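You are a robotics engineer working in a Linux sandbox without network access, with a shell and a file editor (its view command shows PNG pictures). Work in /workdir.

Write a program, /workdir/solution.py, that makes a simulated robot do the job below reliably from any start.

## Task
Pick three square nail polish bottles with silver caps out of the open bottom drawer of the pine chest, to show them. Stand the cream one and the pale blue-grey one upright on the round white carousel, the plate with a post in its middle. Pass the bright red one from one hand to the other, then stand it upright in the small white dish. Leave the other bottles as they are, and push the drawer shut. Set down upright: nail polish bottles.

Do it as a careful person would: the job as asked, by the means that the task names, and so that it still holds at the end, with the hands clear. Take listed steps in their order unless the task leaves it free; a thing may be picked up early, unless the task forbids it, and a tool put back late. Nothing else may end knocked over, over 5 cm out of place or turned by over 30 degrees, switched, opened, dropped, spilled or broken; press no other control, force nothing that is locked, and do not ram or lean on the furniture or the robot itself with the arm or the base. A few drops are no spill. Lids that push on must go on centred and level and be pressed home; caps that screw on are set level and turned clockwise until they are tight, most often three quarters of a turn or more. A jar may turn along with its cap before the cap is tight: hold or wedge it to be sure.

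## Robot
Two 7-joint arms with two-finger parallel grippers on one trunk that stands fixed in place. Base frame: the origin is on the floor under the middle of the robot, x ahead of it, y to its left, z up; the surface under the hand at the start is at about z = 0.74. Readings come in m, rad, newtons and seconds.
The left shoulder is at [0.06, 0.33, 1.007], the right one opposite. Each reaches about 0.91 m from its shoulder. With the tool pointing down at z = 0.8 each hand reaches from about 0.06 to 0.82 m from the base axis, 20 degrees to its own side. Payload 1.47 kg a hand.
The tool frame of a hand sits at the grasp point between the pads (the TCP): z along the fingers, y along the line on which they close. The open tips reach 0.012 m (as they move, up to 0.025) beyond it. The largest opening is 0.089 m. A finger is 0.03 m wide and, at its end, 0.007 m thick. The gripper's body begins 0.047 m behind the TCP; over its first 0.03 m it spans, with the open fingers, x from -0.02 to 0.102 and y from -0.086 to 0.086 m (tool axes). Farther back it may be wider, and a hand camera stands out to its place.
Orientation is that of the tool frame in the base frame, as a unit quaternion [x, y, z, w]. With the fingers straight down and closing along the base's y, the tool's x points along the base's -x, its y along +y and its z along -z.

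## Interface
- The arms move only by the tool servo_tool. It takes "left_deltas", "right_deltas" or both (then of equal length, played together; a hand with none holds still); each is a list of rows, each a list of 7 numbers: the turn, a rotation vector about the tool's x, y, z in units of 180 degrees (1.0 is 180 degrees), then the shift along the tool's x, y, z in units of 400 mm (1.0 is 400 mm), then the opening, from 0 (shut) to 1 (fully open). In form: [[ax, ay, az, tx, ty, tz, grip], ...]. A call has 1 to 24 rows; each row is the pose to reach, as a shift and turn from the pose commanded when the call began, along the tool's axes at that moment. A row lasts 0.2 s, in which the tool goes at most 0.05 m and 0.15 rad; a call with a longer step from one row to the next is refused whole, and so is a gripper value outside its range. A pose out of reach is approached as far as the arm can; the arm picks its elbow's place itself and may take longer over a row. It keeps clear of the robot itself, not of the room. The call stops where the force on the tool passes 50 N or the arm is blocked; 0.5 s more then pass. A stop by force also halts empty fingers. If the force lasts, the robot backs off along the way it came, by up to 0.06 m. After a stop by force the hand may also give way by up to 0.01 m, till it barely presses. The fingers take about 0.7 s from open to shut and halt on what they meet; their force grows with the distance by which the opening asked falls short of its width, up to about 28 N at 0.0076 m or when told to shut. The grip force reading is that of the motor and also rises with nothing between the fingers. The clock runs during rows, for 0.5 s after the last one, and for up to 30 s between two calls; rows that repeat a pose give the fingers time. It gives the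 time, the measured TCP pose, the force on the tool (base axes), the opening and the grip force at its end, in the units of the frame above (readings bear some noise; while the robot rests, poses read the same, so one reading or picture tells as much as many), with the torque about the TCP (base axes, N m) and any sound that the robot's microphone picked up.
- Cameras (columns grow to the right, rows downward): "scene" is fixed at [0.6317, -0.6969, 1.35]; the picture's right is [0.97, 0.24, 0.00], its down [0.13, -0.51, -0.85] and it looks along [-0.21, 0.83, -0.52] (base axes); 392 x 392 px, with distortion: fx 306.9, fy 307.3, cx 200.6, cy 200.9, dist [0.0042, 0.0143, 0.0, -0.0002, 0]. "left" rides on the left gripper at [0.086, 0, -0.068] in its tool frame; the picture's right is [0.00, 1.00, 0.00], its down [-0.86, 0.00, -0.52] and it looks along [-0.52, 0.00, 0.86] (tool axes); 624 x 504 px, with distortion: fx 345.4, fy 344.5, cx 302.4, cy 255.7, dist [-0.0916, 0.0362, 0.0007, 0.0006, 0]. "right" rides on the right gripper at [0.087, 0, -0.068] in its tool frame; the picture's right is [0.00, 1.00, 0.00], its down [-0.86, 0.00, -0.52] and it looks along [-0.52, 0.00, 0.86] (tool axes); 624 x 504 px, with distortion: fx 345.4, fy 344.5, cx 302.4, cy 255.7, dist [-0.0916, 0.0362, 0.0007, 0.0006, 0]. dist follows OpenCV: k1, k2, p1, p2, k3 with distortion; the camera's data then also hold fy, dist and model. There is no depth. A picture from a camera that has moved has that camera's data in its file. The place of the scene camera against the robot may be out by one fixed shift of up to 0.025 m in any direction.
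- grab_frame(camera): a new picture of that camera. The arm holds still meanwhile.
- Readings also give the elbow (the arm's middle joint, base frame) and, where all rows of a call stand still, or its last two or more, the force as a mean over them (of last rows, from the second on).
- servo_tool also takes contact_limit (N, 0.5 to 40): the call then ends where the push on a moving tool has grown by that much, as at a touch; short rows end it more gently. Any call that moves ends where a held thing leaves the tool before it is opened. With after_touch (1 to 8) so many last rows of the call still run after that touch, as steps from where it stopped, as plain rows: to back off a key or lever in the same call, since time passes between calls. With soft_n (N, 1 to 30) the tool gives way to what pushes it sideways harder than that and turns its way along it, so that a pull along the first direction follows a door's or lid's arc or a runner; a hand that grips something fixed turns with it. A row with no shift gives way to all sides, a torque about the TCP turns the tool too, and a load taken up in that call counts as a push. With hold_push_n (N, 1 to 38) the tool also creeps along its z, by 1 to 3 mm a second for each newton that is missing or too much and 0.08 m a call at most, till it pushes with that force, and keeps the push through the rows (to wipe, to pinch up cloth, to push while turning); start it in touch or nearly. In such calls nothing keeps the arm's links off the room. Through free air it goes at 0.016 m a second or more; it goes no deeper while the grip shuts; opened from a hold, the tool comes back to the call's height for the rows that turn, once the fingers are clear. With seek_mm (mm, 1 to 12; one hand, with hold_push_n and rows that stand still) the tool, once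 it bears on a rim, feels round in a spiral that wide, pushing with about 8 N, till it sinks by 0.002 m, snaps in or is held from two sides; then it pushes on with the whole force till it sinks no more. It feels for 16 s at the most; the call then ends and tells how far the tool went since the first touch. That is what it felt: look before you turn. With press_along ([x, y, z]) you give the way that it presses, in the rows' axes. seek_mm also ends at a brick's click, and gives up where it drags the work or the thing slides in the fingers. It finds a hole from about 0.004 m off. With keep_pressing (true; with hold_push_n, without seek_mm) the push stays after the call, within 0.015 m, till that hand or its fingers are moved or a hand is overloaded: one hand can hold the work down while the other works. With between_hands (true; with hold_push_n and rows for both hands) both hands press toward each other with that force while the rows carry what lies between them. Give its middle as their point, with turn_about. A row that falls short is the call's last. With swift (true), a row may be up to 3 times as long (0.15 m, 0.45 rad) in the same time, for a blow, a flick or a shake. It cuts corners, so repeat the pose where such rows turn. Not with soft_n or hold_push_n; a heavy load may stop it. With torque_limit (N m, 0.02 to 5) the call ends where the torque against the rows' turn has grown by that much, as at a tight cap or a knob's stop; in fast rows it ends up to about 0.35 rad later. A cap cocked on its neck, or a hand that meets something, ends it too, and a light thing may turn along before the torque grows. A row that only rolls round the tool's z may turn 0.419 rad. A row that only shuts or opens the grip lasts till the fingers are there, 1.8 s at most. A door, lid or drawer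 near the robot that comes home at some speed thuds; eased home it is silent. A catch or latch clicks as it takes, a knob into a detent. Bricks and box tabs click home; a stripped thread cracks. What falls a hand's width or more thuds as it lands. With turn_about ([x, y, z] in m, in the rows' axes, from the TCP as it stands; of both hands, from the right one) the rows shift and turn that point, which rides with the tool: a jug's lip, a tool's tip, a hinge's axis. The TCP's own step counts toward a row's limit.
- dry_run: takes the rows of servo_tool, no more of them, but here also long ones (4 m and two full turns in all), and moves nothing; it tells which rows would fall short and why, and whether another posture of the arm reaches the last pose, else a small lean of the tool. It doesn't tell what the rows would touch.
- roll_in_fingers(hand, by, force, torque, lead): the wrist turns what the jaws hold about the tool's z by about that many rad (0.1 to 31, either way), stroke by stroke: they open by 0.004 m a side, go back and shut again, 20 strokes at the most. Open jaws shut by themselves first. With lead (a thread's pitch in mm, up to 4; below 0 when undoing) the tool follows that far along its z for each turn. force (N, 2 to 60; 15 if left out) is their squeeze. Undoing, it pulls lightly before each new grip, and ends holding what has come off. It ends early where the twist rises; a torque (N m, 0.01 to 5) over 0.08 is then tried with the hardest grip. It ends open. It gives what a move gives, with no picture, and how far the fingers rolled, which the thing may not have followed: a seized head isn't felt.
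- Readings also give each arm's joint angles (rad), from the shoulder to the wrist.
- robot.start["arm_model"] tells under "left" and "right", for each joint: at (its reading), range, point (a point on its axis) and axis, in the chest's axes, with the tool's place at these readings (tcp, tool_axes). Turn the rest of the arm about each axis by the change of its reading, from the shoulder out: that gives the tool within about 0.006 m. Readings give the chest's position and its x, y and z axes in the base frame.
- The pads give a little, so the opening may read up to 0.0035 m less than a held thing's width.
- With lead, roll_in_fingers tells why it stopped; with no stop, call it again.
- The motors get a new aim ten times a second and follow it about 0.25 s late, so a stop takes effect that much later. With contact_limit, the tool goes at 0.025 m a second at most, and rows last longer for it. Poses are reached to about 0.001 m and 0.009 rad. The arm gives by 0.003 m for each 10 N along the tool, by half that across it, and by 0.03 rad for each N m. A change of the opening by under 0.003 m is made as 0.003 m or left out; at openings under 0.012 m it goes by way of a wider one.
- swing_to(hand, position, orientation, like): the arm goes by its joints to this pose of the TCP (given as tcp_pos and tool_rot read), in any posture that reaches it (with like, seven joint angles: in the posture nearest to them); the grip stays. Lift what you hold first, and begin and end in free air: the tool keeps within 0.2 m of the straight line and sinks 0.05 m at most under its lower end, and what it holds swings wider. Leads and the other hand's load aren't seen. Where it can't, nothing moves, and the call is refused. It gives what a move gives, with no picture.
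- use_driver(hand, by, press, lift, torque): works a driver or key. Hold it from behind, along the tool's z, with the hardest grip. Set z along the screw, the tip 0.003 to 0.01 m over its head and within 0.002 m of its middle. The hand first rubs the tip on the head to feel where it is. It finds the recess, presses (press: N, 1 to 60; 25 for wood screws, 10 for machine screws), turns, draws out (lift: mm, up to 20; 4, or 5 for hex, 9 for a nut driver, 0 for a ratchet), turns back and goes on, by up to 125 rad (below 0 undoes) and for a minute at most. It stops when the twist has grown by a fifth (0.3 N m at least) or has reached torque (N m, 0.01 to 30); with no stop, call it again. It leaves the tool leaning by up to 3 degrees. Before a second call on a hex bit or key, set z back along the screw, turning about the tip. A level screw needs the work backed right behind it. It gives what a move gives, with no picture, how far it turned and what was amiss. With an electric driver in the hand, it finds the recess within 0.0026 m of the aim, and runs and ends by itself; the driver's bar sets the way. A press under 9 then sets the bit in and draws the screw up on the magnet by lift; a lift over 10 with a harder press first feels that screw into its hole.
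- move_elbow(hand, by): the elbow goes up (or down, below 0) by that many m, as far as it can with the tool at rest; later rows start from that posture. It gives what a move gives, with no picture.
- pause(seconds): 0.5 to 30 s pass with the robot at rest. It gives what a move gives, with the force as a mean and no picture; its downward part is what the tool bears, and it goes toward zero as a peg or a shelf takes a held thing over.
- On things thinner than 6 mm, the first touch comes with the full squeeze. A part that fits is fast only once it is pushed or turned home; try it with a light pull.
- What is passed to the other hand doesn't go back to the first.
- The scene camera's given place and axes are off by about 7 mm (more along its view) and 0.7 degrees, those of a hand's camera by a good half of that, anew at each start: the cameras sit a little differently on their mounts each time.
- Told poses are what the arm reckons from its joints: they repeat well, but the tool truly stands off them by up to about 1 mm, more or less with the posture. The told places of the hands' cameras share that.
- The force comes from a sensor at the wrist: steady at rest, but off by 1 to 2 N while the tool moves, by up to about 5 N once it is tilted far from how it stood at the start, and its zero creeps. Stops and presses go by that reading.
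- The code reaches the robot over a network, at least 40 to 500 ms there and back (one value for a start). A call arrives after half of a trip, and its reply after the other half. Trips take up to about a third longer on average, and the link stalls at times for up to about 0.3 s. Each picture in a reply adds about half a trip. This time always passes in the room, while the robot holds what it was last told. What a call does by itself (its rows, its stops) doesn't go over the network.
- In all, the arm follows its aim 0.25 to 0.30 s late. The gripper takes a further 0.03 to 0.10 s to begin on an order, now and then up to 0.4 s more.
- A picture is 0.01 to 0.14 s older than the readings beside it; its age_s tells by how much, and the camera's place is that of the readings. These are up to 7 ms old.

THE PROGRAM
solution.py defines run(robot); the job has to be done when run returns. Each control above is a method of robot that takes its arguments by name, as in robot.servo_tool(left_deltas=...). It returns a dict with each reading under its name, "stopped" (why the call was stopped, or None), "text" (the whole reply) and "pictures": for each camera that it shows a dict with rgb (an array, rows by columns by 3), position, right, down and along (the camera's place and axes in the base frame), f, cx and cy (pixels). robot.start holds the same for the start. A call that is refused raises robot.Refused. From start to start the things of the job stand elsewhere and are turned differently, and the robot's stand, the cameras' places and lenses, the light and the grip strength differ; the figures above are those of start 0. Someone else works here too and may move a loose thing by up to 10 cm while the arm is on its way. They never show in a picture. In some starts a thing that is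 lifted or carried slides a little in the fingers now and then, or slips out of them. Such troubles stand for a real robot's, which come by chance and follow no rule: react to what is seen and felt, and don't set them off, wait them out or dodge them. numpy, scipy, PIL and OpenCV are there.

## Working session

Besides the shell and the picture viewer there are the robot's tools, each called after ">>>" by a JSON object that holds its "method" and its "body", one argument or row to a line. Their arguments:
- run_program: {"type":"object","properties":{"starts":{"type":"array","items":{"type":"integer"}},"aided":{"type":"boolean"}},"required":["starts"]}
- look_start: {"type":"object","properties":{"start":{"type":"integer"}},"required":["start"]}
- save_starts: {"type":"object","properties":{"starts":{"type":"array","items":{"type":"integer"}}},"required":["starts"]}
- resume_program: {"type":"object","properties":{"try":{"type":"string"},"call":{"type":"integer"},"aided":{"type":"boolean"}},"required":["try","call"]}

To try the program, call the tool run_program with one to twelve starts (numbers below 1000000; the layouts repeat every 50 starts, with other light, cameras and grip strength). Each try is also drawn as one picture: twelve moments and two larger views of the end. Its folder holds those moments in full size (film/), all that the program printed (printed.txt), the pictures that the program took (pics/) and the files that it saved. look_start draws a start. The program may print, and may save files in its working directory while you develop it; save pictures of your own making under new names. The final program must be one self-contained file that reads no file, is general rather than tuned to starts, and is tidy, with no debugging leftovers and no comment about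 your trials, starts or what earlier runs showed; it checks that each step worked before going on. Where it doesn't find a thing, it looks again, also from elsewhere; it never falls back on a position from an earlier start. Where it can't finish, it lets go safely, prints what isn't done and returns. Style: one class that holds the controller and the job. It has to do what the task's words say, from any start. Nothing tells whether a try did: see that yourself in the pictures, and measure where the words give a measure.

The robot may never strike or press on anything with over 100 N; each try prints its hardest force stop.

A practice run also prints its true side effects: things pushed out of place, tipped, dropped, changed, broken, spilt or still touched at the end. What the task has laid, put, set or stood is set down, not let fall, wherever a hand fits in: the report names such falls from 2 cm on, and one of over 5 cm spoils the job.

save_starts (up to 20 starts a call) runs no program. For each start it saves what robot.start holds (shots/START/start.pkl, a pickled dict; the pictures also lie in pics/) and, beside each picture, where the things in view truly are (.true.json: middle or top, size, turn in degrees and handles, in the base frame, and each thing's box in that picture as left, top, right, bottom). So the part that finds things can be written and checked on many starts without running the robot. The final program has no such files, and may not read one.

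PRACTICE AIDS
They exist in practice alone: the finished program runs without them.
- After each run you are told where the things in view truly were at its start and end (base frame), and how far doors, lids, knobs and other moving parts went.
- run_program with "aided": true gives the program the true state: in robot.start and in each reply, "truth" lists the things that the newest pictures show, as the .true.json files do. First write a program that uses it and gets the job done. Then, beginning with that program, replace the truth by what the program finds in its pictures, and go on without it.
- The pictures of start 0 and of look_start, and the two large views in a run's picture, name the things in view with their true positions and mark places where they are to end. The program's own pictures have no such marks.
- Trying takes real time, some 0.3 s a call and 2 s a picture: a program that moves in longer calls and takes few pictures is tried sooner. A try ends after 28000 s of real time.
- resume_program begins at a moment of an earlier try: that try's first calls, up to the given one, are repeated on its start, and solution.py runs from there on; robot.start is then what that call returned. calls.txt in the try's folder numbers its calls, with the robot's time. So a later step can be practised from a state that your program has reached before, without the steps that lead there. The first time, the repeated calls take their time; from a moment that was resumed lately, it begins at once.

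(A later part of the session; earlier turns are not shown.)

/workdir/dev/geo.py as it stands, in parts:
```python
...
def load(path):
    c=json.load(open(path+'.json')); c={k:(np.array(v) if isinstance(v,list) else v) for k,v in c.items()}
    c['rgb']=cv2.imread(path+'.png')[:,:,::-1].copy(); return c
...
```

>>> {"method": "run_program", "body": {
  "starts": [8,9,11,12,13,15,16,17],
  "aided": true
}}

```text
start 8: the program ran to its end; ended at 158 s after 89 calls; force stops 0; side effects: none; picture: runs/008_start8/film.png
truly, at the start (base frame, m): nail polish bottle middle [0.716, 0.124, 0.827], turned -78.0 degrees; polish carousel top [0.36, 0.2, 0.758], turned -90.0 degrees; nail polish bottle middle [0.752, 0.116, 0.828], turned -84.0 degrees; nail polish bottle middle [0.739, 0.075, 0.828], turned -90.0 degrees; trinket dish middle [0.305, -0.364, 0.752], turned 123.0 degrees; bottom drawer middle [0.693, 0.002, 0.831], slid to 0.253 (shut 0.0, open 0.27); brush cap middle [0.575, 0.094, 0.84], turned -94.0 degrees; brush cap middle [0.602, 0.125, 0.84], turned -94.0 degrees; brush cap middle [0.573, 0.061, 0.84], turned -94.0 degrees; brush cap middle [0.567, -0.029, 0.84], turned -94.0 degrees; brush cap middle [0.57, 0.015, 0.84], turned -94.0 degrees; brush cap middle [0.598, 0.035, 0.84], turned -94.0 degrees; brush cap middle [0.595, -0.112, 0.836], turned -60.0 degrees; nail polish bottle middle [0.602, 0.125, 0.827], turned -94.0 degrees; carousel plate middle [0.36, 0.2, 0.767], turned to -0.0 degrees (shut 0.0, open 360.0); nail polish bottle middle [0.573, 0.061, 0.827], turned -94.0 degrees
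truly, at the end (base frame, m): nail polish bottle middle [0.312, 0.192, 0.784], turned -19.0 degrees; nail polish bottle middle [0.379, 0.155, 0.785], turned -24.0 degrees; nail polish bottle middle [0.307, -0.367, 0.774], turned -170.0 degrees; trinket dish middle [0.305, -0.364, 0.752], turned 123.0 degrees; bottom drawer middle [0.946, 0.002, 0.831], slid to 0.0 (shut 0.0, open 0.27); brush cap middle [0.379, 0.155, 0.801], turned -24.0 degrees; brush cap middle [0.307, -0.367, 0.791], turned -170.0 degrees; buffing block middle [0.58, 0.29, 0.752], turned -86.0 degrees; middle drawer middle [0.946, 0.002, 0.985], slid to 0.0 (shut 0.0, open 0.27); swatch plate middle [0.5, 0.29, 0.745], turned -90.0 degrees; carousel plate middle [0.36, 0.2, 0.767], turned to 0.5 degrees (shut 0.0, open 360.0); brush cap middle [0.312, 0.192, 0.8], turned -19.0 degrees; brush cap middle [0.62, -0.245, 0.78], turned -90.0 degrees; top drawer middle [0.946, 0.002, 1.139], slid to 0.0 (shut 0.0, open 0.27); brush cap middle [0.69, -0.245, 0.78], turned -90.0 degrees; top coat bottle middle [0.62, -0.245, 0.765], turned -90.0 degrees
truly, parts that move: bottom drawer slides from 0 (shut) to 270 (open) mm: 253 at the start, -0 to 253 on the way, 0 at the end; carousel plate turns from 0 (shut) to 360 (open) degrees: -0 at the start, -0 to 0.9 on the way, 0.5 at the end; remover pump head slides from 0 (shut) to 12 (open) mm: -0 at the start, -0 to -0 on the way, -0 at the end; middle drawer slides from 0 (shut) to 270 (open) mm: 0 at the start, 0 to 0 on the way, 0 at the end; top drawer slides from 0 (shut) to 270 (open) mm: 0 at the start, 0 to 0 on the way, 0 at the end

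start 9: the program ran to its end; ended at 168 s after 89 calls; force stops 0; side effects: none; picture: runs/008_start9/film.png
truly, at the start (base frame, m): nail polish bottle middle [0.716, 0.124, 0.827], turned -78.0 degrees; polish carousel top [0.36, 0.2, 0.758], turned -90.0 degrees; nail polish bottle middle [0.752, 0.116, 0.828], turned -84.0 degrees; nail polish bottle middle [0.739, 0.075, 0.828], turned -90.0 degrees; trinket dish middle [0.4, -0.261, 0.752], turned 92.0 degrees; bottom drawer middle [0.693, 0.002, 0.831], slid to 0.253 (shut 0.0, open 0.27); brush cap middle [0.575, 0.094, 0.84], turned -94.0 degrees; brush cap middle [0.602, 0.125, 0.84], turned -94.0 degrees; carousel plate middle [0.36, 0.2, 0.767], turned to -0.0 degrees (shut 0.0, open 360.0); brush cap middle [0.573, 0.061, 0.84], turned -94.0 degrees; brush cap middle [0.567, -0.029, 0.84], turned -94.0 degrees; nail polish bottle middle [0.575, 0.094, 0.827], turned -94.0 degrees; brush cap middle [0.595, -0.112, 0.836], turned -60.0 degrees; nail polish bottle middle [0.602, 0.125, 0.827], turned -94.0 degrees; brush cap middle [0.57, 0.015, 0.84], turned -94.0 degrees; brush cap middle [0.595, -0.021, 0.84], turned -94.0 degrees
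truly, at the end (base frame, m): nail polish bottle middle [0.312, 0.192, 0.784], turned -18.0 degrees; nail polish bottle middle [0.378, 0.156, 0.785], turned -24.0 degrees; nail polish bottle middle [0.4, -0.261, 0.774], turned 155.0 degrees; trinket dish middle [0.4, -0.261, 0.752], turned 92.0 degrees; bottom drawer middle [0.946, 0.002, 0.831], slid to 0.0 (shut 0.0, open 0.27); brush cap middle [0.4, -0.261, 0.791], turned 155.0 degrees; brush cap middle [0.378, 0.156, 0.801], turned -24.0 degrees; buffing block middle [0.58, 0.29, 0.752], turned -86.0 degrees; middle drawer middle [0.946, 0.002, 0.985], slid to 0.0 (shut 0.0, open 0.27); swatch plate middle [0.5, 0.29, 0.745], turned -90.0 degrees; carousel plate middle [0.36, 0.2, 0.767], turned to 0.7 degrees (shut 0.0, open 360.0); brush cap middle [0.62, -0.245, 0.78], turned -90.0 degrees; brush cap middle [0.312, 0.192, 0.8], turned -18.0 degrees; top drawer middle [0.946, 0.002, 1.139], slid to 0.0 (shut 0.0, open 0.27); brush cap middle [0.69, -0.245, 0.78], turned -90.0 degrees; top coat bottle middle [0.62, -0.245, 0.765], turned -90.0 degrees
truly, parts that move: bottom drawer slides from 0 (shut) to 270 (open) mm: 253 at the start, -0 to 253 on the way, 0 at the end; carousel plate turns from 0 (shut) to 360 (open) degrees: -0 at the start, -0 to 0.7 on the way, 0.7 at the end; middle drawer slides from 0 (shut) to 270 (open) mm: 0 at the start, 0 to 0 on the way, 0 at the end; top drawer slides from 0 (shut) to 270 (open) mm: 0 at the start, 0 to 0 on the way, 0 at the end

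start 11: the program ran to its end; ended at 145 s after 89 calls; force stops 0; side effects: none; picture: runs/008_start11/film.png
truly, at the start (base frame, m): nail polish bottle middle [0.716, 0.174, 0.827], turned -78.0 degrees; polish carousel top [0.36, 0.25, 0.758], turned -90.0 degrees; nail polish bottle middle [0.752, 0.166, 0.828], turned -84.0 degrees; nail polish bottle middle [0.739, 0.125, 0.828], turned -90.0 degrees; trinket dish middle [0.338, 0.041, 0.752], turned -147.0 degrees; bottom drawer middle [0.693, 0.052, 0.831], slid to 0.253 (shut 0.0, open 0.27); brush cap middle [0.567, 0.021, 0.84], turned -94.0 degrees; brush cap middle [0.595, -0.062, 0.836], turned -60.0 degrees; brush cap middle [0.57, 0.065, 0.84], turned -94.0 degrees; brush cap middle [0.595, 0.029, 0.84], turned -94.0 degrees; nail polish bottle middle [0.567, 0.021, 0.826], turned -94.0 degrees; brush cap middle [0.596, 0.057, 0.84], turned -94.0 degrees; brush cap middle [0.573, 0.111, 0.84], turned -94.0 degrees; brush cap middle [0.598, 0.085, 0.84], turned -94.0 degrees; nail polish bottle middle [0.57, 0.065, 0.826], turned -94.0 degrees; brush cap middle [0.631, -0.019, 0.833], turned -120.0 degrees
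truly, at the end (base frame, m): nail polish bottle middle [0.378, 0.204, 0.785], turned -24.0 degrees; nail polish bottle middle [0.337, 0.04, 0.774], turned -170.0 degrees; trinket dish middle [0.338, 0.041, 0.752], turned -147.0 degrees; bottom drawer middle [0.946, 0.052, 0.831], slid to -0.0 (shut 0.0, open 0.27); brush cap middle [0.378, 0.204, 0.801], turned -24.0 degrees; brush cap middle [0.337, 0.04, 0.791], turned -170.0 degrees; buffing block middle [0.58, 0.34, 0.752], turned -86.0 degrees; middle drawer middle [0.946, 0.052, 0.985], slid to 0.0 (shut 0.0, open 0.27); swatch plate middle [0.5, 0.34, 0.745], turned -90.0 degrees; carousel plate middle [0.36, 0.25, 0.767], turned to 0.1 degrees (shut 0.0, open 360.0); brush cap middle [0.62, -0.195, 0.78], turned -90.0 degrees; top drawer middle [0.946, 0.052, 1.139], slid to 0.0 (shut 0.0, open 0.27); brush cap middle [0.69, -0.195, 0.78], turned -90.0 degrees; top coat bottle middle [0.62, -0.195, 0.765], turned -90.0 degrees; practice nail middle [0.51, -0.26, 0.753], turned -90.0 degrees; practice nail middle [0.51, -0.32, 0.753], turned -90.0 degrees
truly, parts that move: bottom drawer slides from 0 (shut) to 270 (open) mm: 253 at the start, -0 to 253 on the way, -0 at the end; carousel plate turns from 0 (shut) to 360 (open) degrees: -0 at the start, -0 to 0.1 on the way, 0.1 at the end; middle drawer slides from 0 (shut) to 270 (open) mm: 0 at the start, 0 to 0 on the way, 0 at the end; top drawer slides from 0 (shut) to 270 (open) mm: 0 at the start, 0 to 0 on the way, 0 at the end

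start 12: the program ran to its end; ended at 140 s after 89 calls; force stops 0; side effects: none; picture: runs/008_start12/film.png
truly, at the start (base frame, m): nail polish bottle middle [0.716, 0.124, 0.827], turned -78.0 degrees; polish carousel top [0.36, 0.2, 0.758], turned -90.0 degrees; nail polish bottle middle [0.752, 0.116, 0.828], turned -84.0 degrees; nail polish bottle middle [0.739, 0.075, 0.828], turned -90.0 degrees; trinket dish middle [0.268, 0.015, 0.752], turned 172.0 degrees; bottom drawer middle [0.693, 0.002, 0.831], slid to 0.253 (shut 0.0, open 0.27); carousel plate middle [0.36, 0.2, 0.767], turned to -0.0 degrees (shut 0.0, open 360.0); brush cap middle [0.575, 0.094, 0.84], turned -94.0 degrees; brush cap middle [0.602, 0.125, 0.84], turned -94.0 degrees; swatch plate middle [0.5, 0.29, 0.745], turned -90.0 degrees; brush cap middle [0.567, -0.029, 0.84], turned -94.0 degrees; brush cap middle [0.573, 0.061, 0.84], turned -94.0 degrees; nail polish bottle middle [0.575, 0.094, 0.827], turned -94.0 degrees; brush cap middle [0.595, -0.112, 0.836], turned -60.0 degrees; brush cap middle [0.57, 0.015, 0.84], turned -94.0 degrees; nail polish bottle middle [0.602, 0.125, 0.827], turned -94.0 degrees
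truly, at the end (base frame, m): nail polish bottle middle [0.312, 0.192, 0.784], turned -18.0 degrees; polish carousel top [0.36, 0.2, 0.758], turned -89.0 degrees; nail polish bottle middle [0.379, 0.154, 0.785], turned -24.0 degrees; nail polish bottle middle [0.269, 0.016, 0.774], turned -170.0 degrees; trinket dish middle [0.268, 0.015, 0.752], turned 172.0 degrees; bottom drawer middle [0.946, 0.002, 0.831], slid to -0.0 (shut 0.0, open 0.27); brush cap middle [0.379, 0.154, 0.801], turned -24.0 degrees; buffing block middle [0.58, 0.29, 0.752], turned -86.0 degrees; middle drawer middle [0.946, 0.002, 0.985], slid to 0.0 (shut 0.0, open 0.27); carousel plate middle [0.36, 0.2, 0.767], turned to 1.0 degrees (shut 0.0, open 360.0); brush cap middle [0.312, 0.192, 0.8], turned -18.0 degrees; brush cap middle [0.62, -0.245, 0.78], turned -90.0 degrees; top drawer middle [0.946, 0.002, 1.139], slid to 0.0 (shut 0.0, open 0.27); brush cap middle [0.69, -0.245, 0.78], turned -90.0 degrees; brush cap middle [0.269, 0.016, 0.791], turned -170.0 degrees; top coat bottle middle [0.62, -0.245, 0.765], turned -90.0 degrees
truly, parts that move: bottom drawer slides from 0 (shut) to 270 (open) mm: 253 at the start, -0 to 253 on the way, -0 at the end; carousel plate turns from 0 (shut) to 360 (open) degrees: -0 at the start, -0 to 1 on the way, 1 at the end; middle drawer slides from 0 (shut) to 270 (open) mm: 0 at the start, 0 to 0 on the way, 0 at the end; top drawer slides from 0 (shut) to 270 (open) mm: 0 at the start, 0 to 0 on the way, 0 at the end

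start 13: the program ran to its end; ended at 138 s after 89 calls; force stops 0; side effects: none; picture: runs/008_start13/film.png
truly, at the start (base frame, m): nail polish bottle middle [0.716, 0.074, 0.827], turned -78.0 degrees; polish carousel top [0.36, 0.15, 0.758], turned -90.0 degrees; nail polish bottle middle [0.752, 0.066, 0.828], turned -84.0 degrees; nail polish bottle middle [0.739, 0.025, 0.828], turned -90.0 degrees; trinket dish middle [0.257, -0.219, 0.752], turned 40.0 degrees; bottom drawer middle [0.693, -0.048, 0.831], slid to 0.253 (shut 0.0, open 0.27); brush cap middle [0.567, -0.079, 0.84], turned -94.0 degrees; brush cap middle [0.595, -0.162, 0.836], turned -60.0 degrees; brush cap middle [0.595, -0.071, 0.84], turned -94.0 degrees; brush cap middle [0.57, -0.035, 0.84], turned -94.0 degrees; nail polish bottle middle [0.567, -0.079, 0.826], turned -94.0 degrees; brush cap middle [0.596, -0.043, 0.84], turned -94.0 degrees; nail polish bottle middle [0.595, -0.162, 0.823], turned -60.0 degrees; brush cap middle [0.631, -0.119, 0.833], turned -120.0 degrees; brush cap middle [0.598, -0.015, 0.84], turned -94.0 degrees; brush cap middle [0.573, 0.011, 0.84], turned -94.0 degrees
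truly, at the end (base frame, m): nail polish bottle middle [0.312, 0.141, 0.784], turned -18.0 degrees; polish carousel top [0.36, 0.15, 0.758], turned -89.0 degrees; nail polish bottle middle [0.378, 0.104, 0.785], turned -24.0 degrees; nail polish bottle middle [0.257, -0.22, 0.774], turned -170.0 degrees; trinket dish middle [0.257, -0.219, 0.752], turned 40.0 degrees; bottom drawer middle [0.946, -0.048, 0.831], slid to 0.0 (shut 0.0, open 0.27); brush cap middle [0.378, 0.104, 0.801], turned -24.0 degrees; brush cap middle [0.257, -0.22, 0.791], turned -170.0 degrees; buffing block middle [0.58, 0.24, 0.752], turned -86.0 degrees; middle drawer middle [0.946, -0.048, 0.985], slid to 0.0 (shut 0.0, open 0.27); swatch plate middle [0.5, 0.24, 0.745], turned -90.0 degrees; carousel plate middle [0.36, 0.15, 0.767], turned to 1.0 degrees (shut 0.0, open 360.0); brush cap middle [0.312, 0.141, 0.8], turned -18.0 degrees; brush cap middle [0.62, -0.295, 0.78], turned -90.0 degrees; top drawer middle [0.946, -0.048, 1.139], slid to 0.0 (shut 0.0, open 0.27); brush cap middle [0.69, -0.295, 0.78], turned -90.0 degrees
truly, parts that move: bottom drawer slides from 0 (shut) to 270 (open) mm: 253 at the start, -0 to 253 on the way, 0 at the end; carousel plate turns from 0 (shut) to 360 (open) degrees: -0 at the start, -0 to 1 on the way, 1 at the end; middle drawer slides from 0 (shut) to 270 (open) mm: 0 at the start, 0 to 0 on the way, 0 at the end; top drawer slides from 0 (shut) to 270 (open) mm: 0 at the start, 0 to 0 on the way, 0 at the end

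start 15: the program ran to its end; ended at 166 s after 89 calls; force stops 0; side effects: none; picture: runs/008_start15/film.png
truly, at the start (base frame, m): nail polish bottle middle [0.716, 0.124, 0.827], turned -78.0 degrees; polish carousel top [0.36, 0.2, 0.758], turned -90.0 degrees; nail polish bottle middle [0.752, 0.116, 0.828], turned -84.0 degrees; nail polish bottle middle [0.739, 0.075, 0.828], turned -90.0 degrees; trinket dish middle [0.4, 0.01, 0.752], turned -154.0 degrees; bottom drawer middle [0.693, 0.002, 0.831], slid to 0.253 (shut 0.0, open 0.27); brush cap middle [0.602, 0.125, 0.84], turned -94.0 degrees; brush cap middle [0.575, 0.094, 0.84], turned -94.0 degrees; carousel plate middle [0.36, 0.2, 0.767], turned to -0.0 degrees (shut 0.0, open 360.0); swatch plate middle [0.5, 0.29, 0.745], turned -90.0 degrees; brush cap middle [0.567, -0.029, 0.84], turned -94.0 degrees; nail polish bottle middle [0.602, 0.125, 0.827], turned -94.0 degrees; brush cap middle [0.573, 0.061, 0.84], turned -94.0 degrees; brush cap middle [0.57, 0.015, 0.84], turned -94.0 degrees; nail polish bottle middle [0.575, 0.094, 0.827], turned -94.0 degrees; buffing block middle [0.58, 0.29, 0.752], turned -86.0 degrees
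truly, at the end (base frame, m): nail polish bottle middle [0.312, 0.192, 0.784], turned -18.0 degrees; nail polish bottle middle [0.378, 0.154, 0.785], turned -24.0 degrees; nail polish bottle middle [0.398, 0.01, 0.774], turned 155.0 degrees; trinket dish middle [0.4, 0.01, 0.752], turned -154.0 degrees; bottom drawer middle [0.946, 0.002, 0.831], slid to 0.0 (shut 0.0, open 0.27); brush cap middle [0.398, 0.01, 0.791], turned 155.0 degrees; brush cap middle [0.378, 0.154, 0.801], turned -24.0 degrees; buffing block middle [0.58, 0.29, 0.752], turned -86.0 degrees; middle drawer middle [0.946, 0.002, 0.985], slid to 0.0 (shut 0.0, open 0.27); swatch plate middle [0.5, 0.29, 0.745], turned -90.0 degrees; carousel plate middle [0.36, 0.2, 0.767], turned to 1.1 degrees (shut 0.0, open 360.0); brush cap middle [0.312, 0.192, 0.8], turned -18.0 degrees; brush cap middle [0.62, -0.245, 0.78], turned -90.0 degrees; top drawer middle [0.946, 0.002, 1.139], slid to 0.0 (shut 0.0, open 0.27); brush cap middle [0.69, -0.245, 0.78], turned -90.0 degrees; top coat bottle middle [0.62, -0.245, 0.765], turned -90.0 degrees
truly, parts that move: bottom drawer slides from 0 (shut) to 270 (open) mm: 253 at the start, -0 to 253 on the way, 0 at the end; carousel plate turns from 0 (shut) to 360 (open) degrees: -0 at the start, -0 to 1.1 on the way, 1.1 at the end; middle drawer slides from 0 (shut) to 270 (open) mm: 0 at the start, 0 to 0 on the way, 0 at the end; top drawer slides from 0 (shut) to 270 (open) mm: 0 at the start, 0 to 0 on the way, 0 at the end

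start 16: the program ran to its end; ended at 143 s after 89 calls; force stops 0; side effects: polish blue grey was dropped, not set down; picture: runs/008_start16/film.png
truly, at the start (base frame, m): nail polish bottle middle [0.716, 0.175, 0.827], turned -78.0 degrees; polish carousel top [0.36, 0.25, 0.758], turned -90.0 degrees; nail polish bottle middle [0.752, 0.167, 0.828], turned -84.0 degrees; nail polish bottle middle [0.739, 0.125, 0.828], turned -90.0 degrees; trinket dish middle [0.354, 0.02, 0.752], turned 161.0 degrees; bottom drawer middle [0.693, 0.053, 0.831], slid to 0.253 (shut 0.0, open 0.27); brush cap middle [0.602, 0.175, 0.84], turned -94.0 degrees; carousel plate middle [0.36, 0.25, 0.767], turned to -0.0 degrees (shut 0.0, open 360.0); brush cap middle [0.575, 0.145, 0.84], turned -94.0 degrees; swatch plate middle [0.5, 0.34, 0.745], turned -90.0 degrees; brush cap middle [0.573, 0.111, 0.84], turned -94.0 degrees; nail polish bottle middle [0.602, 0.175, 0.827], turned -94.0 degrees; nail polish bottle middle [0.575, 0.145, 0.827], turned -94.0 degrees; buffing block middle [0.58, 0.34, 0.752], turned -86.0 degrees; brush cap middle [0.567, 0.021, 0.84], turned -94.0 degrees; brush cap middle [0.595, -0.062, 0.836], turned -60.0 degrees
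truly, at the end (base frame, m): polish carousel top [0.36, 0.25, 0.758], turned -90.0 degrees; nail polish bottle middle [0.355, 0.02, 0.774], turned -170.0 degrees; trinket dish middle [0.354, 0.02, 0.752], turned 161.0 degrees; bottom drawer middle [0.946, 0.053, 0.831], slid to -0.0 (shut 0.0, open 0.27); brush cap middle [0.355, 0.02, 0.791], turned -170.0 degrees; buffing block middle [0.58, 0.34, 0.752], turned -86.0 degrees; middle drawer middle [0.946, 0.053, 0.985], slid to 0.0 (shut 0.0, open 0.27); swatch plate middle [0.5, 0.34, 0.745], turned -90.0 degrees; carousel plate middle [0.36, 0.25, 0.767], turned to -0.0 degrees (shut 0.0, open 360.0); brush cap middle [0.62, -0.195, 0.78], turned -90.0 degrees; top drawer middle [0.946, 0.053, 1.139], slid to 0.0 (shut 0.0, open 0.27); brush cap middle [0.69, -0.195, 0.78], turned -90.0 degrees; top coat bottle middle [0.62, -0.195, 0.765], turned -90.0 degrees; practice nail middle [0.51, -0.26, 0.753], turned -90.0 degrees; practice nail middle [0.51, -0.32, 0.753], turned -90.0 degrees; gel polish bottle middle [0.69, -0.195, 0.765], turned -90.0 degrees
truly, parts that move: bottom drawer slides from 0 (shut) to 270 (open) mm: 253 at the start, -0 to 253 on the way, -0 at the end; carousel plate turns from 0 (shut) to 360 (open) degrees: -0 at the start, -0 to -0 on the way, -0 at the end; middle drawer slides from 0 (shut) to 270 (open) mm: 0 at the start, 0 to 0 on the way, 0 at the end; top drawer slides from 0 (shut) to 270 (open) mm: 0 at the start, 0 to 0 on the way, 0 at the end

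start 17: the program ran to its end; ended at 150 s after 89 calls; force stops 0; side effects: none; picture: runs/008_start17/film.png
truly, at the start (base frame, m): nail polish bottle middle [0.716, 0.175, 0.827], turned -78.0 degrees; polish carousel top [0.36, 0.25, 0.758], turned -90.0 degrees; nail polish bottle middle [0.752, 0.167, 0.828], turned -84.0 degrees; nail polish bottle middle [0.739, 0.125, 0.828], turned -90.0 degrees; trinket dish middle [0.413, -0.116, 0.752], turned -179.0 degrees; bottom drawer middle [0.693, 0.053, 0.831], slid to 0.253 (shut 0.0, open 0.27); brush cap middle [0.567, 0.021, 0.84], turned -94.0 degrees; brush cap middle [0.595, -0.062, 0.836], turned -60.0 degrees; brush cap middle [0.57, 0.065, 0.84], turned -94.0 degrees; brush cap middle [0.595, 0.029, 0.84], turned -94.0 degrees; brush cap middle [0.575, 0.145, 0.84], turned -94.0 degrees; carousel plate middle [0.36, 0.25, 0.767], turned to -0.0 degrees (shut 0.0, open 360.0); nail polish bottle middle [0.567, 0.021, 0.826], turned -94.0 degrees; brush cap middle [0.602, 0.175, 0.84], turned -94.0 degrees; brush cap middle [0.596, 0.057, 0.84], turned -94.0 degrees; brush cap middle [0.573, 0.111, 0.84], turned -94.0 degrees
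truly, at the end (base frame, m): nail polish bottle middle [0.312, 0.242, 0.784], turned -18.0 degrees; polish carousel top [0.36, 0.25, 0.758], turned -90.0 degrees; nail polish bottle middle [0.413, -0.115, 0.774], turned 155.0 degrees; trinket dish middle [0.413, -0.116, 0.752], turned -179.0 degrees; bottom drawer middle [0.946, 0.053, 0.831], slid to -0.0 (shut 0.0, open 0.27); buffing block middle [0.58, 0.34, 0.752], turned -86.0 degrees; brush cap middle [0.413, -0.115, 0.791], turned 155.0 degrees; middle drawer middle [0.946, 0.053, 0.985], slid to 0.0 (shut 0.0, open 0.27); swatch plate middle [0.5, 0.34, 0.745], turned -90.0 degrees; carousel plate middle [0.36, 0.25, 0.767], turned to 0.1 degrees (shut 0.0, open 360.0); brush cap middle [0.312, 0.242, 0.8], turned -18.0 degrees; brush cap middle [0.62, -0.195, 0.78], turned -90.0 degrees; top drawer middle [0.946, 0.053, 1.139], slid to 0.0 (shut 0.0, open 0.27); brush cap middle [0.69, -0.195, 0.78], turned -90.0 degrees; top coat bottle middle [0.62, -0.195, 0.765], turned -90.0 degrees; practice nail middle [0.51, -0.26, 0.753], turned -90.0 degrees
truly, parts that move: bottom drawer slides from 0 (shut) to 270 (open) mm: 253 at the start, -0 to 253 on the way, -0 at the end; carousel plate turns from 0 (shut) to 360 (open) degrees: -0 at the start, -0 to 0.2 on the way, 0.1 at the end; middle drawer slides from 0 (shut) to 270 (open) mm: 0 at the start, 0 to 0 on the way, 0 at the end; top drawer slides from 0 (shut) to 270 (open) mm: 0 at the start, 0 to 0 on the way, 0 at the end
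```

```bash
cd /workdir; cat > dev/tl.py <<'E'
import pickle,sys,numpy as np
from scipy.spatial.transform import Rotation as Rot
def events(d):
    tl=pickle.load(open(d+'/truthlog.pkl','rb')); out=[]
    big=lambda T:[t for t in T if t['name']=='nail polish bottle' and t['size'][0]>0.032]
    B=big(tl[0][2])[:3]; dish=[t for t in tl[0][2] if t['name']=='trinket dish'][0]
    cur=[np.array(t['centre']) for t in B+[dish]]; key=[('world',c,0) for c in cur]
    for time,st,T in tl:
        C=big(T)
        for i in range(4):
            cand=C if i<3 else [t for t in T if t['name']=='trinket dish']
            if not cand: continue
            k=key[i]; pred=k[1] if k[0]=='world' else np.array(st[k[0]+'_tcp_pos'])+Rot.from_quat(st[k[0]+'_tool_rot']).apply(k[1])
            if i<3:
                cand=[t for t in cand[:3] if abs(t['size'][2]-B[i]['size'][2])<0.001 and not any(j!=i and np.linalg.norm(np.array(t['centre'])-cur[j])<0.004 for j in range(3))]
                if not cand: continue
            t=min(cand,key=lambda t:np.linalg.norm(t['centre']-pred)); c=np.array(t['centre'])
            n=('world',c,t['tilt'])
            for h in('left','right'):
                l=Rot.from_quat(st[h+'_tool_rot']).inv().apply(c-st[h+'_tcp_pos'])
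                if i<3 and np.linalg.norm(l)<0.09 and st[h+'_finger_force']>5 and st[h+'_width']>0.01: n=(h,l,t['tilt']); break
            cur[i]=c
            if n[0]!=k[0] or np.linalg.norm(n[1]-k[1])>0.003 or abs(n[2]-k[2])>3:
                odd=n[0]==k[0] or (n[0]=='world' and st[k[0]+'_width']<0.01)
                out.append((odd,'%.1f'%time,'CBRD'[i],n[0],np.round(n[1]*1000,1),'tilt',n[2],'was',k[0],np.round(k[1]*1000,1))); key[i]=n
    return out
if __name__=='__main__':
    for d in sys.argv[1:]:
        print(d)
        for e in events(d):
            if e[0] or len(sys.argv)==2: print('   ',*e[1:])
E
python3 dev/tl.py runs/008_*; python3 dev/tl.py runs/008_start16; cut -c1-250 runs/008_start16/log.txt | sed -n '8,40p' | sed 's/\[[^]]*,[^]]*,[^]]*,[^]]*,[^]]*,[^]]*,[^]]*\]//' ; grep -c "stopped" runs/008*/log.txt
```

```text
runs/008_start11
    27.8 C world [720. 171. 827.] tilt 0 was left [17.   0.9 55.6]
    27.8 B world [752. 166. 828.] tilt 0 was left [-16.7  -7.2  68.2]
    27.8 R world [739. 125. 828.] tilt 0 was left [ -4.5 -48.1  63.4]
    133.9 C world [833. 171. 827.] tilt 0 was world [720. 171. 827.]
    138.9 C world [953. 171. 827.] tilt 0 was world [833. 171. 827.]
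    142.6 C world [973. 171. 827.] tilt 0 was world [953. 171. 827.]
runs/008_start12
runs/008_start13
runs/008_start15
runs/008_start16
    131.3 C world [830. 175. 827.] tilt 0 was world [716. 175. 827.]
    131.3 B world [711. 145. 855.] tilt 31 was world [576. 122. 883.]
    136.4 C world [950. 175. 827.] tilt 0 was world [830. 175. 827.]
    136.4 B world [832. 145. 855.] tilt 31 was world [711. 145. 855.]
    140.1 C world [969. 175. 827.] tilt 0 was world [950. 175. 827.]
    140.1 B world [850. 145. 855.] tilt 32 was world [832. 145. 855.]
runs/008_start17
    57.8 B world [743. 167. 828.] tilt 0 was left [20.   1.  53.5]
    57.8 R world [739. 125. 828.] tilt 0 was left [ 31.5 -40.   47.7]
    86.2 B left [22.4  0.1 52.8] tilt 0 was left [19.  41.7 55.1]
    138.4 R world [857. 167. 828.] tilt 0 was world [743. 167. 828.]
    143.5 R world [977. 167. 828.] tilt 0 was world [857. 167. 828.]
    147.1 R world [996. 167. 828.] tilt 0 was world [977. 167. 828.]
runs/008_start8
    119.6 R right [3.6 0.5 7.2] tilt 1 was right [ 4.7  1.2 11.1]
runs/008_start9
runs/008_start16
    52.0 C left [53.1  7.4 38.6] tilt 0 was world [716. 175. 827.]
    52.0 B left [20.6 -0.5 54.1] tilt 1 was world [752. 167. 828.]
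    52.0 R left [ 32.  -42.5  48.1] tilt 0 was world [739. 125. 828.]
    54.8 C world [716. 175. 827.] tilt 0 was left [53.1  7.4 38.6]
    54.8 R world [739. 125. 828.] tilt 0 was left [ 32.  -42.5  48.1]
    63.0 B world [576. 122. 883.] tilt 99 was left [20.6 -0.5 54.1]
    74.6 C left [42.4 49.3 42. ] tilt 0 was world [716. 175. 827.]
    74.6 R left [21.8 -0.6 52.5] tilt 0 was world [739. 125. 828.]
    77.4 C world [716. 175. 827.] tilt 0 was left [42.4 49.3 42. ]
    96.6 R right [ 3.  -0.2 10.1] tilt 0 was left [21.8 -0.6 52.5]
    110.5 R world [355.  20. 774.] tilt 0 was right [ 3.  -0.2 10.1]
    131.3 C world [830. 175. 827.] tilt 0 was world [716. 175. 827.]
    131.3 B world [711. 145. 855.] tilt 31 was world [576. 122. 883.]
    136.4 C world [950. 175. 827.] tilt 0 was world [830. 175. 827.]
    136.4 B world [832. 145. 855.] tilt 31 was world [711. 145. 855.]
    140.1 C world [969. 175. 827.] tilt 0 was world [950. 175. 827.]
    140.1 B world [850. 145. 855.] tilt 32 was world [832. 145. 855.]
 19.6 left [0.695 0.173 0.96 ] err [ 0.4  0.7 -0.7] 0.2  F [0.3, 0.0, -0.3] w 0.0 22.7  []
 21.6 left [0.65  0.174 0.99 ] err [-0.1  1.   0. ] 0.2  F [0.5, 0.0, -0.4] w 0.0248 0.1  []
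 23.4 left [0.71  0.174 0.945] err [ 0.6  0.3 -0.3] 0.1  F [0.5, 0.1, -0.2] w 0.0248 0.1  []
 24.7 left [0.71  0.174 0.92 ] err [0.6 1.1 0.9] 0.3  F [0.4, 0.5, -0.1] w 0.0248 0.2  []
 27.0 left [0.71  0.174 0.885] err [ 0.5  1.1 24.2] 0.2 stopped in row 6 (left hand): the force on the tool changed by as much as was asked; the commanded pose now li F [0.5, 0.3, 0.5] w 0.0248 0.2  
 28.2 left [0.711 0.175 0.909] err [-0.7 -0.6 -0.1] 0.0  F [0.5, 0.1, -0.3] w 0.0 22.3  []
 30.6 left [0.71  0.174 0.97 ] err [-0.3 -0.9  0.2] 0.2  F [0.3, 0.1, -0.2] w 0.0 22.2  []
 32.4 left [0.66  0.174 1.025] err [-0.5 -0.3  0.4] 0.2  F [0.3, 0.0, -0.2] w 0.0 22.4  []
 35.1 left [0.31  0.238 1.025] err [136.  -24.2   1.3] 23.7  F [0.4, -0.2, -0.3] w 0.0 22.3  ['left hand out of reach, approached as far as the arm can: row 8 (row 8: joint 2, 7 at its end (1 is at t
 36.1 left [0.31  0.238 0.862] err [133.2 -22.9 161.8] 23.7  F [0.2, -0.2, 0.0] w 0.0 22.2  ['left hand out of reach, approached as far as the arm can: row 1 (row 1: joint 2, 7 at its end (1 is at the s
 38.1 left [0.403 0.222 0.967] err [35.9 -3.5 52. ] 6.7  F [0.2, -0.1, -0.2] w 0.0 22.5  ['left hand out of reach, approached as far as the arm can: row 4 (row 4: joint 2, 7 at its end (1 is at the sho
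 39.5 left [0.439 0.218 1.019] err [ 0.  -0.1  0.1] 0.0  F [0.2, -0.1, 0.0] w 0.0348 0.1  []
 40.6 left [0.439 0.218 1.069] err [ -0.6   1.1 -46.2] 22.0  F [0.5, -0.3, 0.1] w 0.0348 0.0  ['left hand out of reach, approached as far as the arm can: row 2 (row 2: joint 2, 7 at its end (1 is at t
 41.6 left [0.31  0.238 1.   ] err [122.6 -16.1  23.4] 21.4  F [0.3, -0.1, -0.7] w 0.0348 0.0  ['left hand out of reach, approached as far as the arm can: row 1 (row 1: joint 2, 7 at its end (1 is at
 44.4 left [0.685 0.167 0.99 ] err [ 0.2 -0.1 -0.2] 0.3  F [0.6, 0.5, -0.1] w 0.026 0.0  []
 46.2 left [0.745 0.167 0.945] err [ 0.7 -0.2 -0.1] 0.3  F [0.3, 0.2, -0.1] w 0.026 0.1  []
 47.5 left [0.745 0.167 0.92 ] err [ 0.7 -0.2  1.2] 0.3  F [0.7, 0.2, 0.1] w 0.026 0.0  []
 50.7 left [0.745 0.167 0.885] err [ 0.2  0.3 -0.1] 0.2  F [0.6, -0.1, 0.1] w 0.026 0.0  []
 52.0 left [0.745 0.167 0.885] err [0.2 0.4 0.1] 0.2  F [0.4, 0.0, 0.2] w 0.0185 28.0  []
 54.8 left [0.745 0.167 0.97 ] err [ 0.6 -0.6  0.6] 0.2  F [0.5, 0.3, -0.8] w 0.0185 27.7  []
 56.6 left [0.695 0.167 1.025] err [ 0.  -0.3 -0.3] 0.2  F [0.7, 0.3, -0.8] w 0.0185 27.9  []
 58.9 left [0.375 0.199 1.025] err [189.3 -17.6   0.2] 36.4  F [0.5, -0.1, -0.8] w 0.0185 27.6  ['left hand out of reach, approached as far as the arm can: row 6 (row 6: joint 7 at its end (1 is at t
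 59.9 left [0.375 0.199 0.862] err [188.  -17.7 162. ] 36.4  F [0.3, 0.1, -0.9] w 0.0185 27.6  ['left hand out of reach, approached as far as the arm can: row 1 (row 1: joint 7 at its end (1 is at the 
 61.6 left [0.514 0.186 0.976] err [46.8 -5.4 45.5] 9.1  F [0.4, 0.0, -0.9] w 0.0185 27.6  ['left hand out of reach, approached as far as the arm can: row 3 (row 3: joint 7 at its end (1 is at the sh
 63.0 left [0.56  0.181 1.021] err [0.  0.1 0.1] 0.0  F [0.1, -0.1, -0.2] w 0.0352 0.1  []
 64.2 left [0.56  0.181 1.071] err [  0.    0.1 -50. ] 36.1  F [0.3, -0.1, -0.2] w 0.0352 0.1  ['left hand out of reach, approached as far as the arm can: row 2 (row 2: joint 7 at its end (1 is at th
 65.2 left [0.375 0.199 1.   ] err [184.3 -17.8  21.4] 36.1  F [0.4, -0.1, -0.1] w 0.0352 0.1  ['left hand out of reach, approached as far as the arm can: row 1 (row 1: joint 7 at its end (1 is at th
 67.2 left [0.672 0.125 0.99 ] err [ 0.4  0.9 -0.1] 0.6  F [0.4, 0.2, 0.0] w 0.026 0.1  []
 68.9 left [0.732 0.125 0.945] err [ 0.2  0.4 -1.6] 0.4  F [0.3, -0.2, -0.2] w 0.026 0.1  []
 70.3 left [0.732 0.125 0.92 ] err [-0.3  1.  -0.7] 0.2  F [0.3, 0.0, 0.4] w 0.026 0.0  []
 73.4 left [0.732 0.125 0.885] err [-0.1  0.5 -0.9] 0.4  F [0.5, 0.2, -0.2] w 0.026 0.0  []
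 74.6 left [0.732 0.125 0.885] err [ 0.   0.5 -0.8] 0.4  F [0.6, 0.1, 0.1] w 0.0185 27.5  []
 77.4 left [0.732 0.125 0.97 ] err [ 0.   1.2 -1.4] 0.4  F [0.6, 0.2, -0.8] w 0.0185 27.7  []
runs/008_start11/log.txt:5
runs/008_start12/log.txt:5
runs/008_start13/log.txt:5
runs/008_start15/log.txt:5
runs/008_start16/log.txt:4
runs/008_start17/log.txt:5
runs/008_start8/log.txt:4
runs/008_start9/log.txt:5
```

```bash
cd /workdir; f(){ sed 's/stopped in row.*asked/CONTACT/; s/; the commanded[^F]*//' | cut -c1-210; }; echo 17; sed -n '22,34p' runs/008_start17/log.txt | f; echo 11; sed -n '9,16p' runs/008_start11/log.txt | f; echo 16;  sed -n '1,17p' runs/008_start16/log.txt | f | sed 's/err.*w 0/ /'; echo 8;  tail -18 runs/008_start8/log.txt | f
```

```text
17
 48.8 left [0.685 0.166 0.99 ] err [ 0.6 -1.1 -0.2] 0.1  F [0.7, -0.1, -0.1] w 0.0259 0.0 [0.487, 0.293, -0.223, 1.78, -0.108, 0.623, -2.782] []
 50.5 left [0.745 0.166 0.945] err [-0.5 -1.3 -0.9] 0.1  F [0.2, 0.1, -0.1] w 0.0259 0.2 [0.442, 0.536, -0.223, 1.564, -0.014, 0.599, -2.859] []
 51.8 left [0.745 0.166 0.92 ] err [-0.1 -1.  -0.5] 0.1  F [0.5, 0.2, -0.4] w 0.0259 0.1 [0.435, 0.564, -0.215, 1.592, -0.019, 0.543, -2.852] []
 54.7 left [0.745 0.166 0.885] err [ 0. -1. -1.] 0.1  F [0.5, 0.1, -0.2] w 0.0259 0.0 [0.424, 0.613, -0.202, 1.621, -0.023, 0.464, -2.841] []
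 55.8 left [0.745 0.166 0.885] err [ 0.1 -1.  -0.6] 0.1  F [0.7, 0.1, 0.1] w 0.0185 27.9 [0.424, 0.613, -0.202, 1.621, -0.023, 0.464, -2.841] []
 57.8 left [0.745 0.166 0.97 ] err [ -0.1  -0.9 -25.8] 0.1 stopped in row 7 (left hand): the held thing left the toolF [0.3, 0.4, -0.2] w 0.0 22.3 [0.415, 0.532, -0.194, 1.564, -0.04, 0.599, -2.845] []
 59.5 left [0.695 0.166 1.025] err [-0.1  0.4 -0. ] 0.2  F [0.7, 0.2, -0.2] w 0.0 21.9 [0.456, 0.295, -0.195, 1.676, -0.101, 0.726, -2.803] []
 62.8 left [0.375 0.199 1.025] err [-0.4  0.8  1. ] 0.2  F [0.5, -0.3, 0.1] w 0.0 22.2 [0.677, -0.452, 0.017, 2.353, -0.468, 1.351, -1.271] []
 65.1 left [0.375 0.199 0.862] err [-0.9  0.6  0.6] 0.2  F [0.7, -0.1, 0.3] w 0.0 22.1 [0.625, -0.218, 0.016, 2.63, -0.611, 0.89, -1.023] []
 68.2 left [0.375 0.199 0.837] err [-0.2 -0.1  1. ] 0.2  F [0.7, -0.2, 0.4] w 0.0 22.5 [0.611, -0.148, 0.017, 2.644, -0.66, 0.817, -0.965] []
 69.6 left [0.375 0.199 0.837] err [-0.2 -0.1  1.1] 0.2  F [0.6, -0.3, 0.3] w 0.0347 0.0 [0.611, -0.15, 0.017, 2.644, -0.66, 0.817, -0.965] []
 71.5 left [0.375 0.199 0.887] err [-0.3 -0.3  0.8] 0.3  F [0.6, 0.0, 0.0] w 0.0347 0.0 [0.63, -0.278, 0.021, 2.604, -0.571, 0.962, -1.077] []
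 73.4 left [0.375 0.199 1.   ] err [-0.4  0.5  1.3] 0.3  F [0.7, -0.4, -0.1] w 0.0347 0.1 [0.651, -0.44, 0.035, 2.41, -0.468, 1.279, -1.251] []
11
 19.4 left [0.65  0.173 0.99 ] err [0.1 0.4 0.4] 0.4  F [-0.4, -0.1, 0.0] w 0.0248 0.1 [0.906, 0.257, -0.674, 1.852, 0.084, 0.714, -2.911] []
 21.1 left [0.71  0.173 0.945] err [ 0.2 -0.1  0.9] 0.3  F [0.1, -0.3, 0.2] w 0.0248 0.1 [0.7, 0.496, -0.529, 1.646, 0.222, 0.691, -3.011] []
 22.2 left [0.71  0.173 0.92 ] err [ 0.2 -0.2  1.2] 0.3  F [-0.2, 0.2, 0.1] w 0.0248 0.0 [0.62, 0.506, -0.424, 1.679, 0.164, 0.625, -2.972] []
 25.1 left [0.71  0.173 0.885] err [ 0.3  0.  -0.2] 0.3  F [0.1, 0.1, 0.1] w 0.0248 0.0 [0.506, 0.536, -0.29, 1.714, 0.082, 0.538, -2.916] []
 26.1 left [0.71  0.173 0.885] err [ 0.5 -0.1  0.1] 0.3  F [0.0, 0.1, 0.6] w 0.0178 28.3 [0.506, 0.536, -0.29, 1.714, 0.082, 0.538, -2.916] []
 27.8 left [0.71  0.173 0.97 ] err [ -0.3   0.2 -34.3] 0.4 stopped in row 6 (left hand): the held thing left the toolF [-0.4, 0.0, -0.1] w 0.0 22.9 [0.506, 0.466, -0.293, 1.665, 0.051, 0.653, -2.904] []
 29.5 left [0.66  0.173 1.025] err [-0.5  0.6  0.6] 0.3  F [-0.1, 0.1, 0.0] w 0.0 22.9 [0.56, 0.22, -0.304, 1.744, -0.052, 0.817, -2.833] []
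 33.0 left [0.31  0.238 1.025] err [-0.1  0.2  0.6] 0.3  F [-0.3, -0.1, 0.0] w 0.0 22.7 [0.627, -0.749, 0.044, 2.534, -0.353, 1.417, -1.374] []
16
  2.1 right [ 0.34 -0.2   1.05]  .0887 0.0 [0.726, -0.206, -0.374, 1.993, 0.101, 1.794, -2.77] []
  4.6 left [0.34 0.2  1.05]  .0887 0.1 [-1.278, -0.768, 1.094, 1.96, 0.593, 2.073, 2.988] []
  7.2 right [ 0.33 -0.28  1.1 ]  .0 22.3 [0.637, -0.723, -0.284, 2.243, -0.188, 1.599, -2.728] []
  9.9 left [0.36 0.03 1.1 ]  .0 23.1 [-1.148, -1.332, 0.84, 1.847, 1.077, 2.025, 3.044] []
 13.0 left [0.615 0.063 1.   ]  .0 22.6 [-1.77, -1.297, 1.272, 1.468, 1.351, 1.682, 2.974] []
 15.4 left [0.615 0.173 1.   ]  .0 23.0 [-1.806, -1.271, 1.25, 1.67, 1.314, 1.655, 2.728] []
 17.7 left [0.695 0.113 0.96 ]  .0 22.9 [-1.88, -1.389, 1.353, 1.504, 1.504, 1.428, 2.864] []
 19.6 left [0.695 0.173 0.96 ]  .0 22.7 [-1.913, -1.377, 1.349, 1.602, 1.52, 1.428, 2.731] []
 21.6 left [0.65  0.174 0.99 ]  .0248 0.1 [-1.778, -1.34, 1.272, 1.751, 1.452, 1.466, 2.698] []
 23.4 left [0.71  0.174 0.945]  .0248 0.1 [-1.958, -1.384, 1.389, 1.55, 1.534, 1.4, 2.744] []
 24.7 left [0.71  0.174 0.92 ]  .0248 0.2 [-1.944, -1.41, 1.424, 1.583, 1.56, 1.358, 2.728] []
 27.0 left [0.71  0.174 0.885]  .0248 0.2 [-1.943, -1.436, 1.428, 1.592, 1.585, 1.354, 2.726] []
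 28.2 left [0.711 0.175 0.909]  .0 22.3 [-1.939, -1.436, 1.428, 1.595, 1.585, 1.354, 2.724] []
 30.6 left [0.71  0.174 0.97 ]  .0 22.2 [-1.969, -1.344, 1.363, 1.517, 1.496, 1.428, 2.758] []
 32.4 left [0.66  0.174 1.025]  .0 22.4 [-1.836, -1.292, 1.239, 1.644, 1.414, 1.513, 2.73] []
 35.1 left [0.31  0.238 1.025]  .0 22.3 [-1.813, -2.025, 0.559, 2.215, 1.414, 2.246, 3.063] ['left hand out of reach, approached as far as the arm can: row 8 
 36.1 left [0.31  0.238 0.862]  .0 22.2 [-1.808, -2.03, 0.56, 2.225, 1.408, 2.25, 3.058] ['left hand out of reach, approached as far as the arm can: row 1 (row
8
109.8 right [ 0.337 -0.077  0.892] err [ 0.5 -1.3 -1.1] 0.1  F [-0.8, -0.3, -0.1] w 0.0332 28.0 [0.897, 0.183, -0.646, 2.265, 0.878, 1.477, -2.571] []
111.0 left [ 0.325 -0.065  0.944] err [0.1 0.6 0.3] 0.1  F [0.7, -0.2, 0.2] w 0.04 0.1 [1.011, -0.215, -0.031, 2.546, -0.346, 0.311, -2.644] []
113.2 left [ 0.304 -0.044  0.996] err [0.4 0.5 0.4] 0.2  F [0.5, -0.8, -0.3] w 0.04 0.0 [1.058, -0.414, -0.038, 2.559, -0.279, 0.499, -2.695] []
116.4 left [0.35 0.2  1.05] err [ 0.2  0.9 -0.3] 0.5  F [0.0, 0.3, 0.1] w 0.04 0.1 [0.71, -0.834, -0.131, 2.567, -0.318, 1.133, -2.438] []
119.6 right [ 0.307 -0.374  0.88 ] err [ 0.2 -1.2  0.3] 0.4  F [0.3, 0.4, 0.0] w 0.0332 27.6 [0.478, -0.04, -1.182, 2.491, 0.527, 1.487, -2.71] []
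121.7 right [ 0.307 -0.374  0.795] err [ 0.6 -0.5 -0.1] 0.2  F [0.0, 0.7, 0.1] w 0.0332 27.4 [0.26, 0.403, -0.934, 2.466, 0.805, 1.48, -3.063] []
124.3 right [ 0.307 -0.374  0.775] err [ 0.7 -0.6  1.2] 0.2  F [-0.5, 0.5, 1.5] w 0.0332 26.8 [0.065, 0.403, -0.728, 2.463, 0.794, 1.403, -3.061] []
125.5 right [ 0.307 -0.374  0.775] err [ 0.7 -0.7  0.3] 0.2  F [0.4, 0.6, 0.0] w 0.0504 0.1 [0.065, 0.407, -0.726, 2.461, 0.798, 1.401, -3.065] []
127.7 right [ 0.315 -0.422  0.809] err [ 0.4 -1.1  1. ] 0.2  F [0.2, 0.6, 0.3] w 0.0504 0.0 [-0.01, 0.393, -0.775, 2.334, 0.684, 1.527, -3.025] []
130.2 right [ 0.315 -0.422  0.959] err [ 0.1 -0.1  1.1] 0.4  F [0.1, 0.5, 0.0] w 0.0504 0.1 [0.035, -0.075, -0.824, 2.269, 0.457, 1.738, -2.627] []
134.2 right [ 0.33 -0.28  1.1 ] err [0.5 0.3 0. ] 0.3  F [-0.4, -0.4, 0.2] w 0.0504 0.1 [0.443, -0.689, -0.162, 2.243, -0.11, 1.585, -2.826] []
136.5 left [0.467 0.062 1.021] err [-0.2  0.7 -0.1] 0.4  F [0.0, 0.0, -0.3] w 0.0 21.3 [0.367, -0.328, 0.316, 2.468, -1.037, 0.494, -1.613] []
138.5 left [0.482 0.062 0.901] err [-0.2  0.3 -0.3] 0.3  F [-0.2, 0.3, 0.1] w 0.0 21.9 [0.26, -0.016, 0.405, 2.449, -1.656, 0.489, -0.998] []
141.2 left [0.507 0.062 0.901] err [-7.3  0.4 -0.3] 0.3 CONTACTF [-0.9, 0.1, -0.2] w 0.0 21.9 [0.248, 0.03, 0.389, 2.402, -1.676, 0.483, -1.012] []
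146.4 left [0.617 0.062 0.901] err [-5.6  0.4 -0.5] 0.5  F [-11.9, 4.9, 3.3] w 0.0 21.9 [0.19, 0.309, 0.318, 2.07, -1.684, 0.44, -1.183] []
151.8 left [0.737 0.062 0.901] err [ 0.9  0.3 -0.6] 0.4  F [-12.4, 4.6, 1.4] w 0.0 22.3 [0.154, 0.637, 0.291, 1.623, -1.517, 0.412, -1.513] []
155.0 left [0.767 0.062 0.901] err [-14.4  -0.7  -0.3] 0.4 CONTACTF [-2.0, 1.1, 0.6] w 0.0 22.7 [0.152, 0.679, 0.297, 1.562, -1.478, 0.419, -1.569] []
157.5 left [0.603 0.061 1.001] err [-0.8  0.8 -1.4] 0.6  F [0.1, 0.5, -0.2] w 0.0888 0.1 [-0.112, 0.176, 0.663, 1.943, -0.593, 0.663, -2.227] []
```

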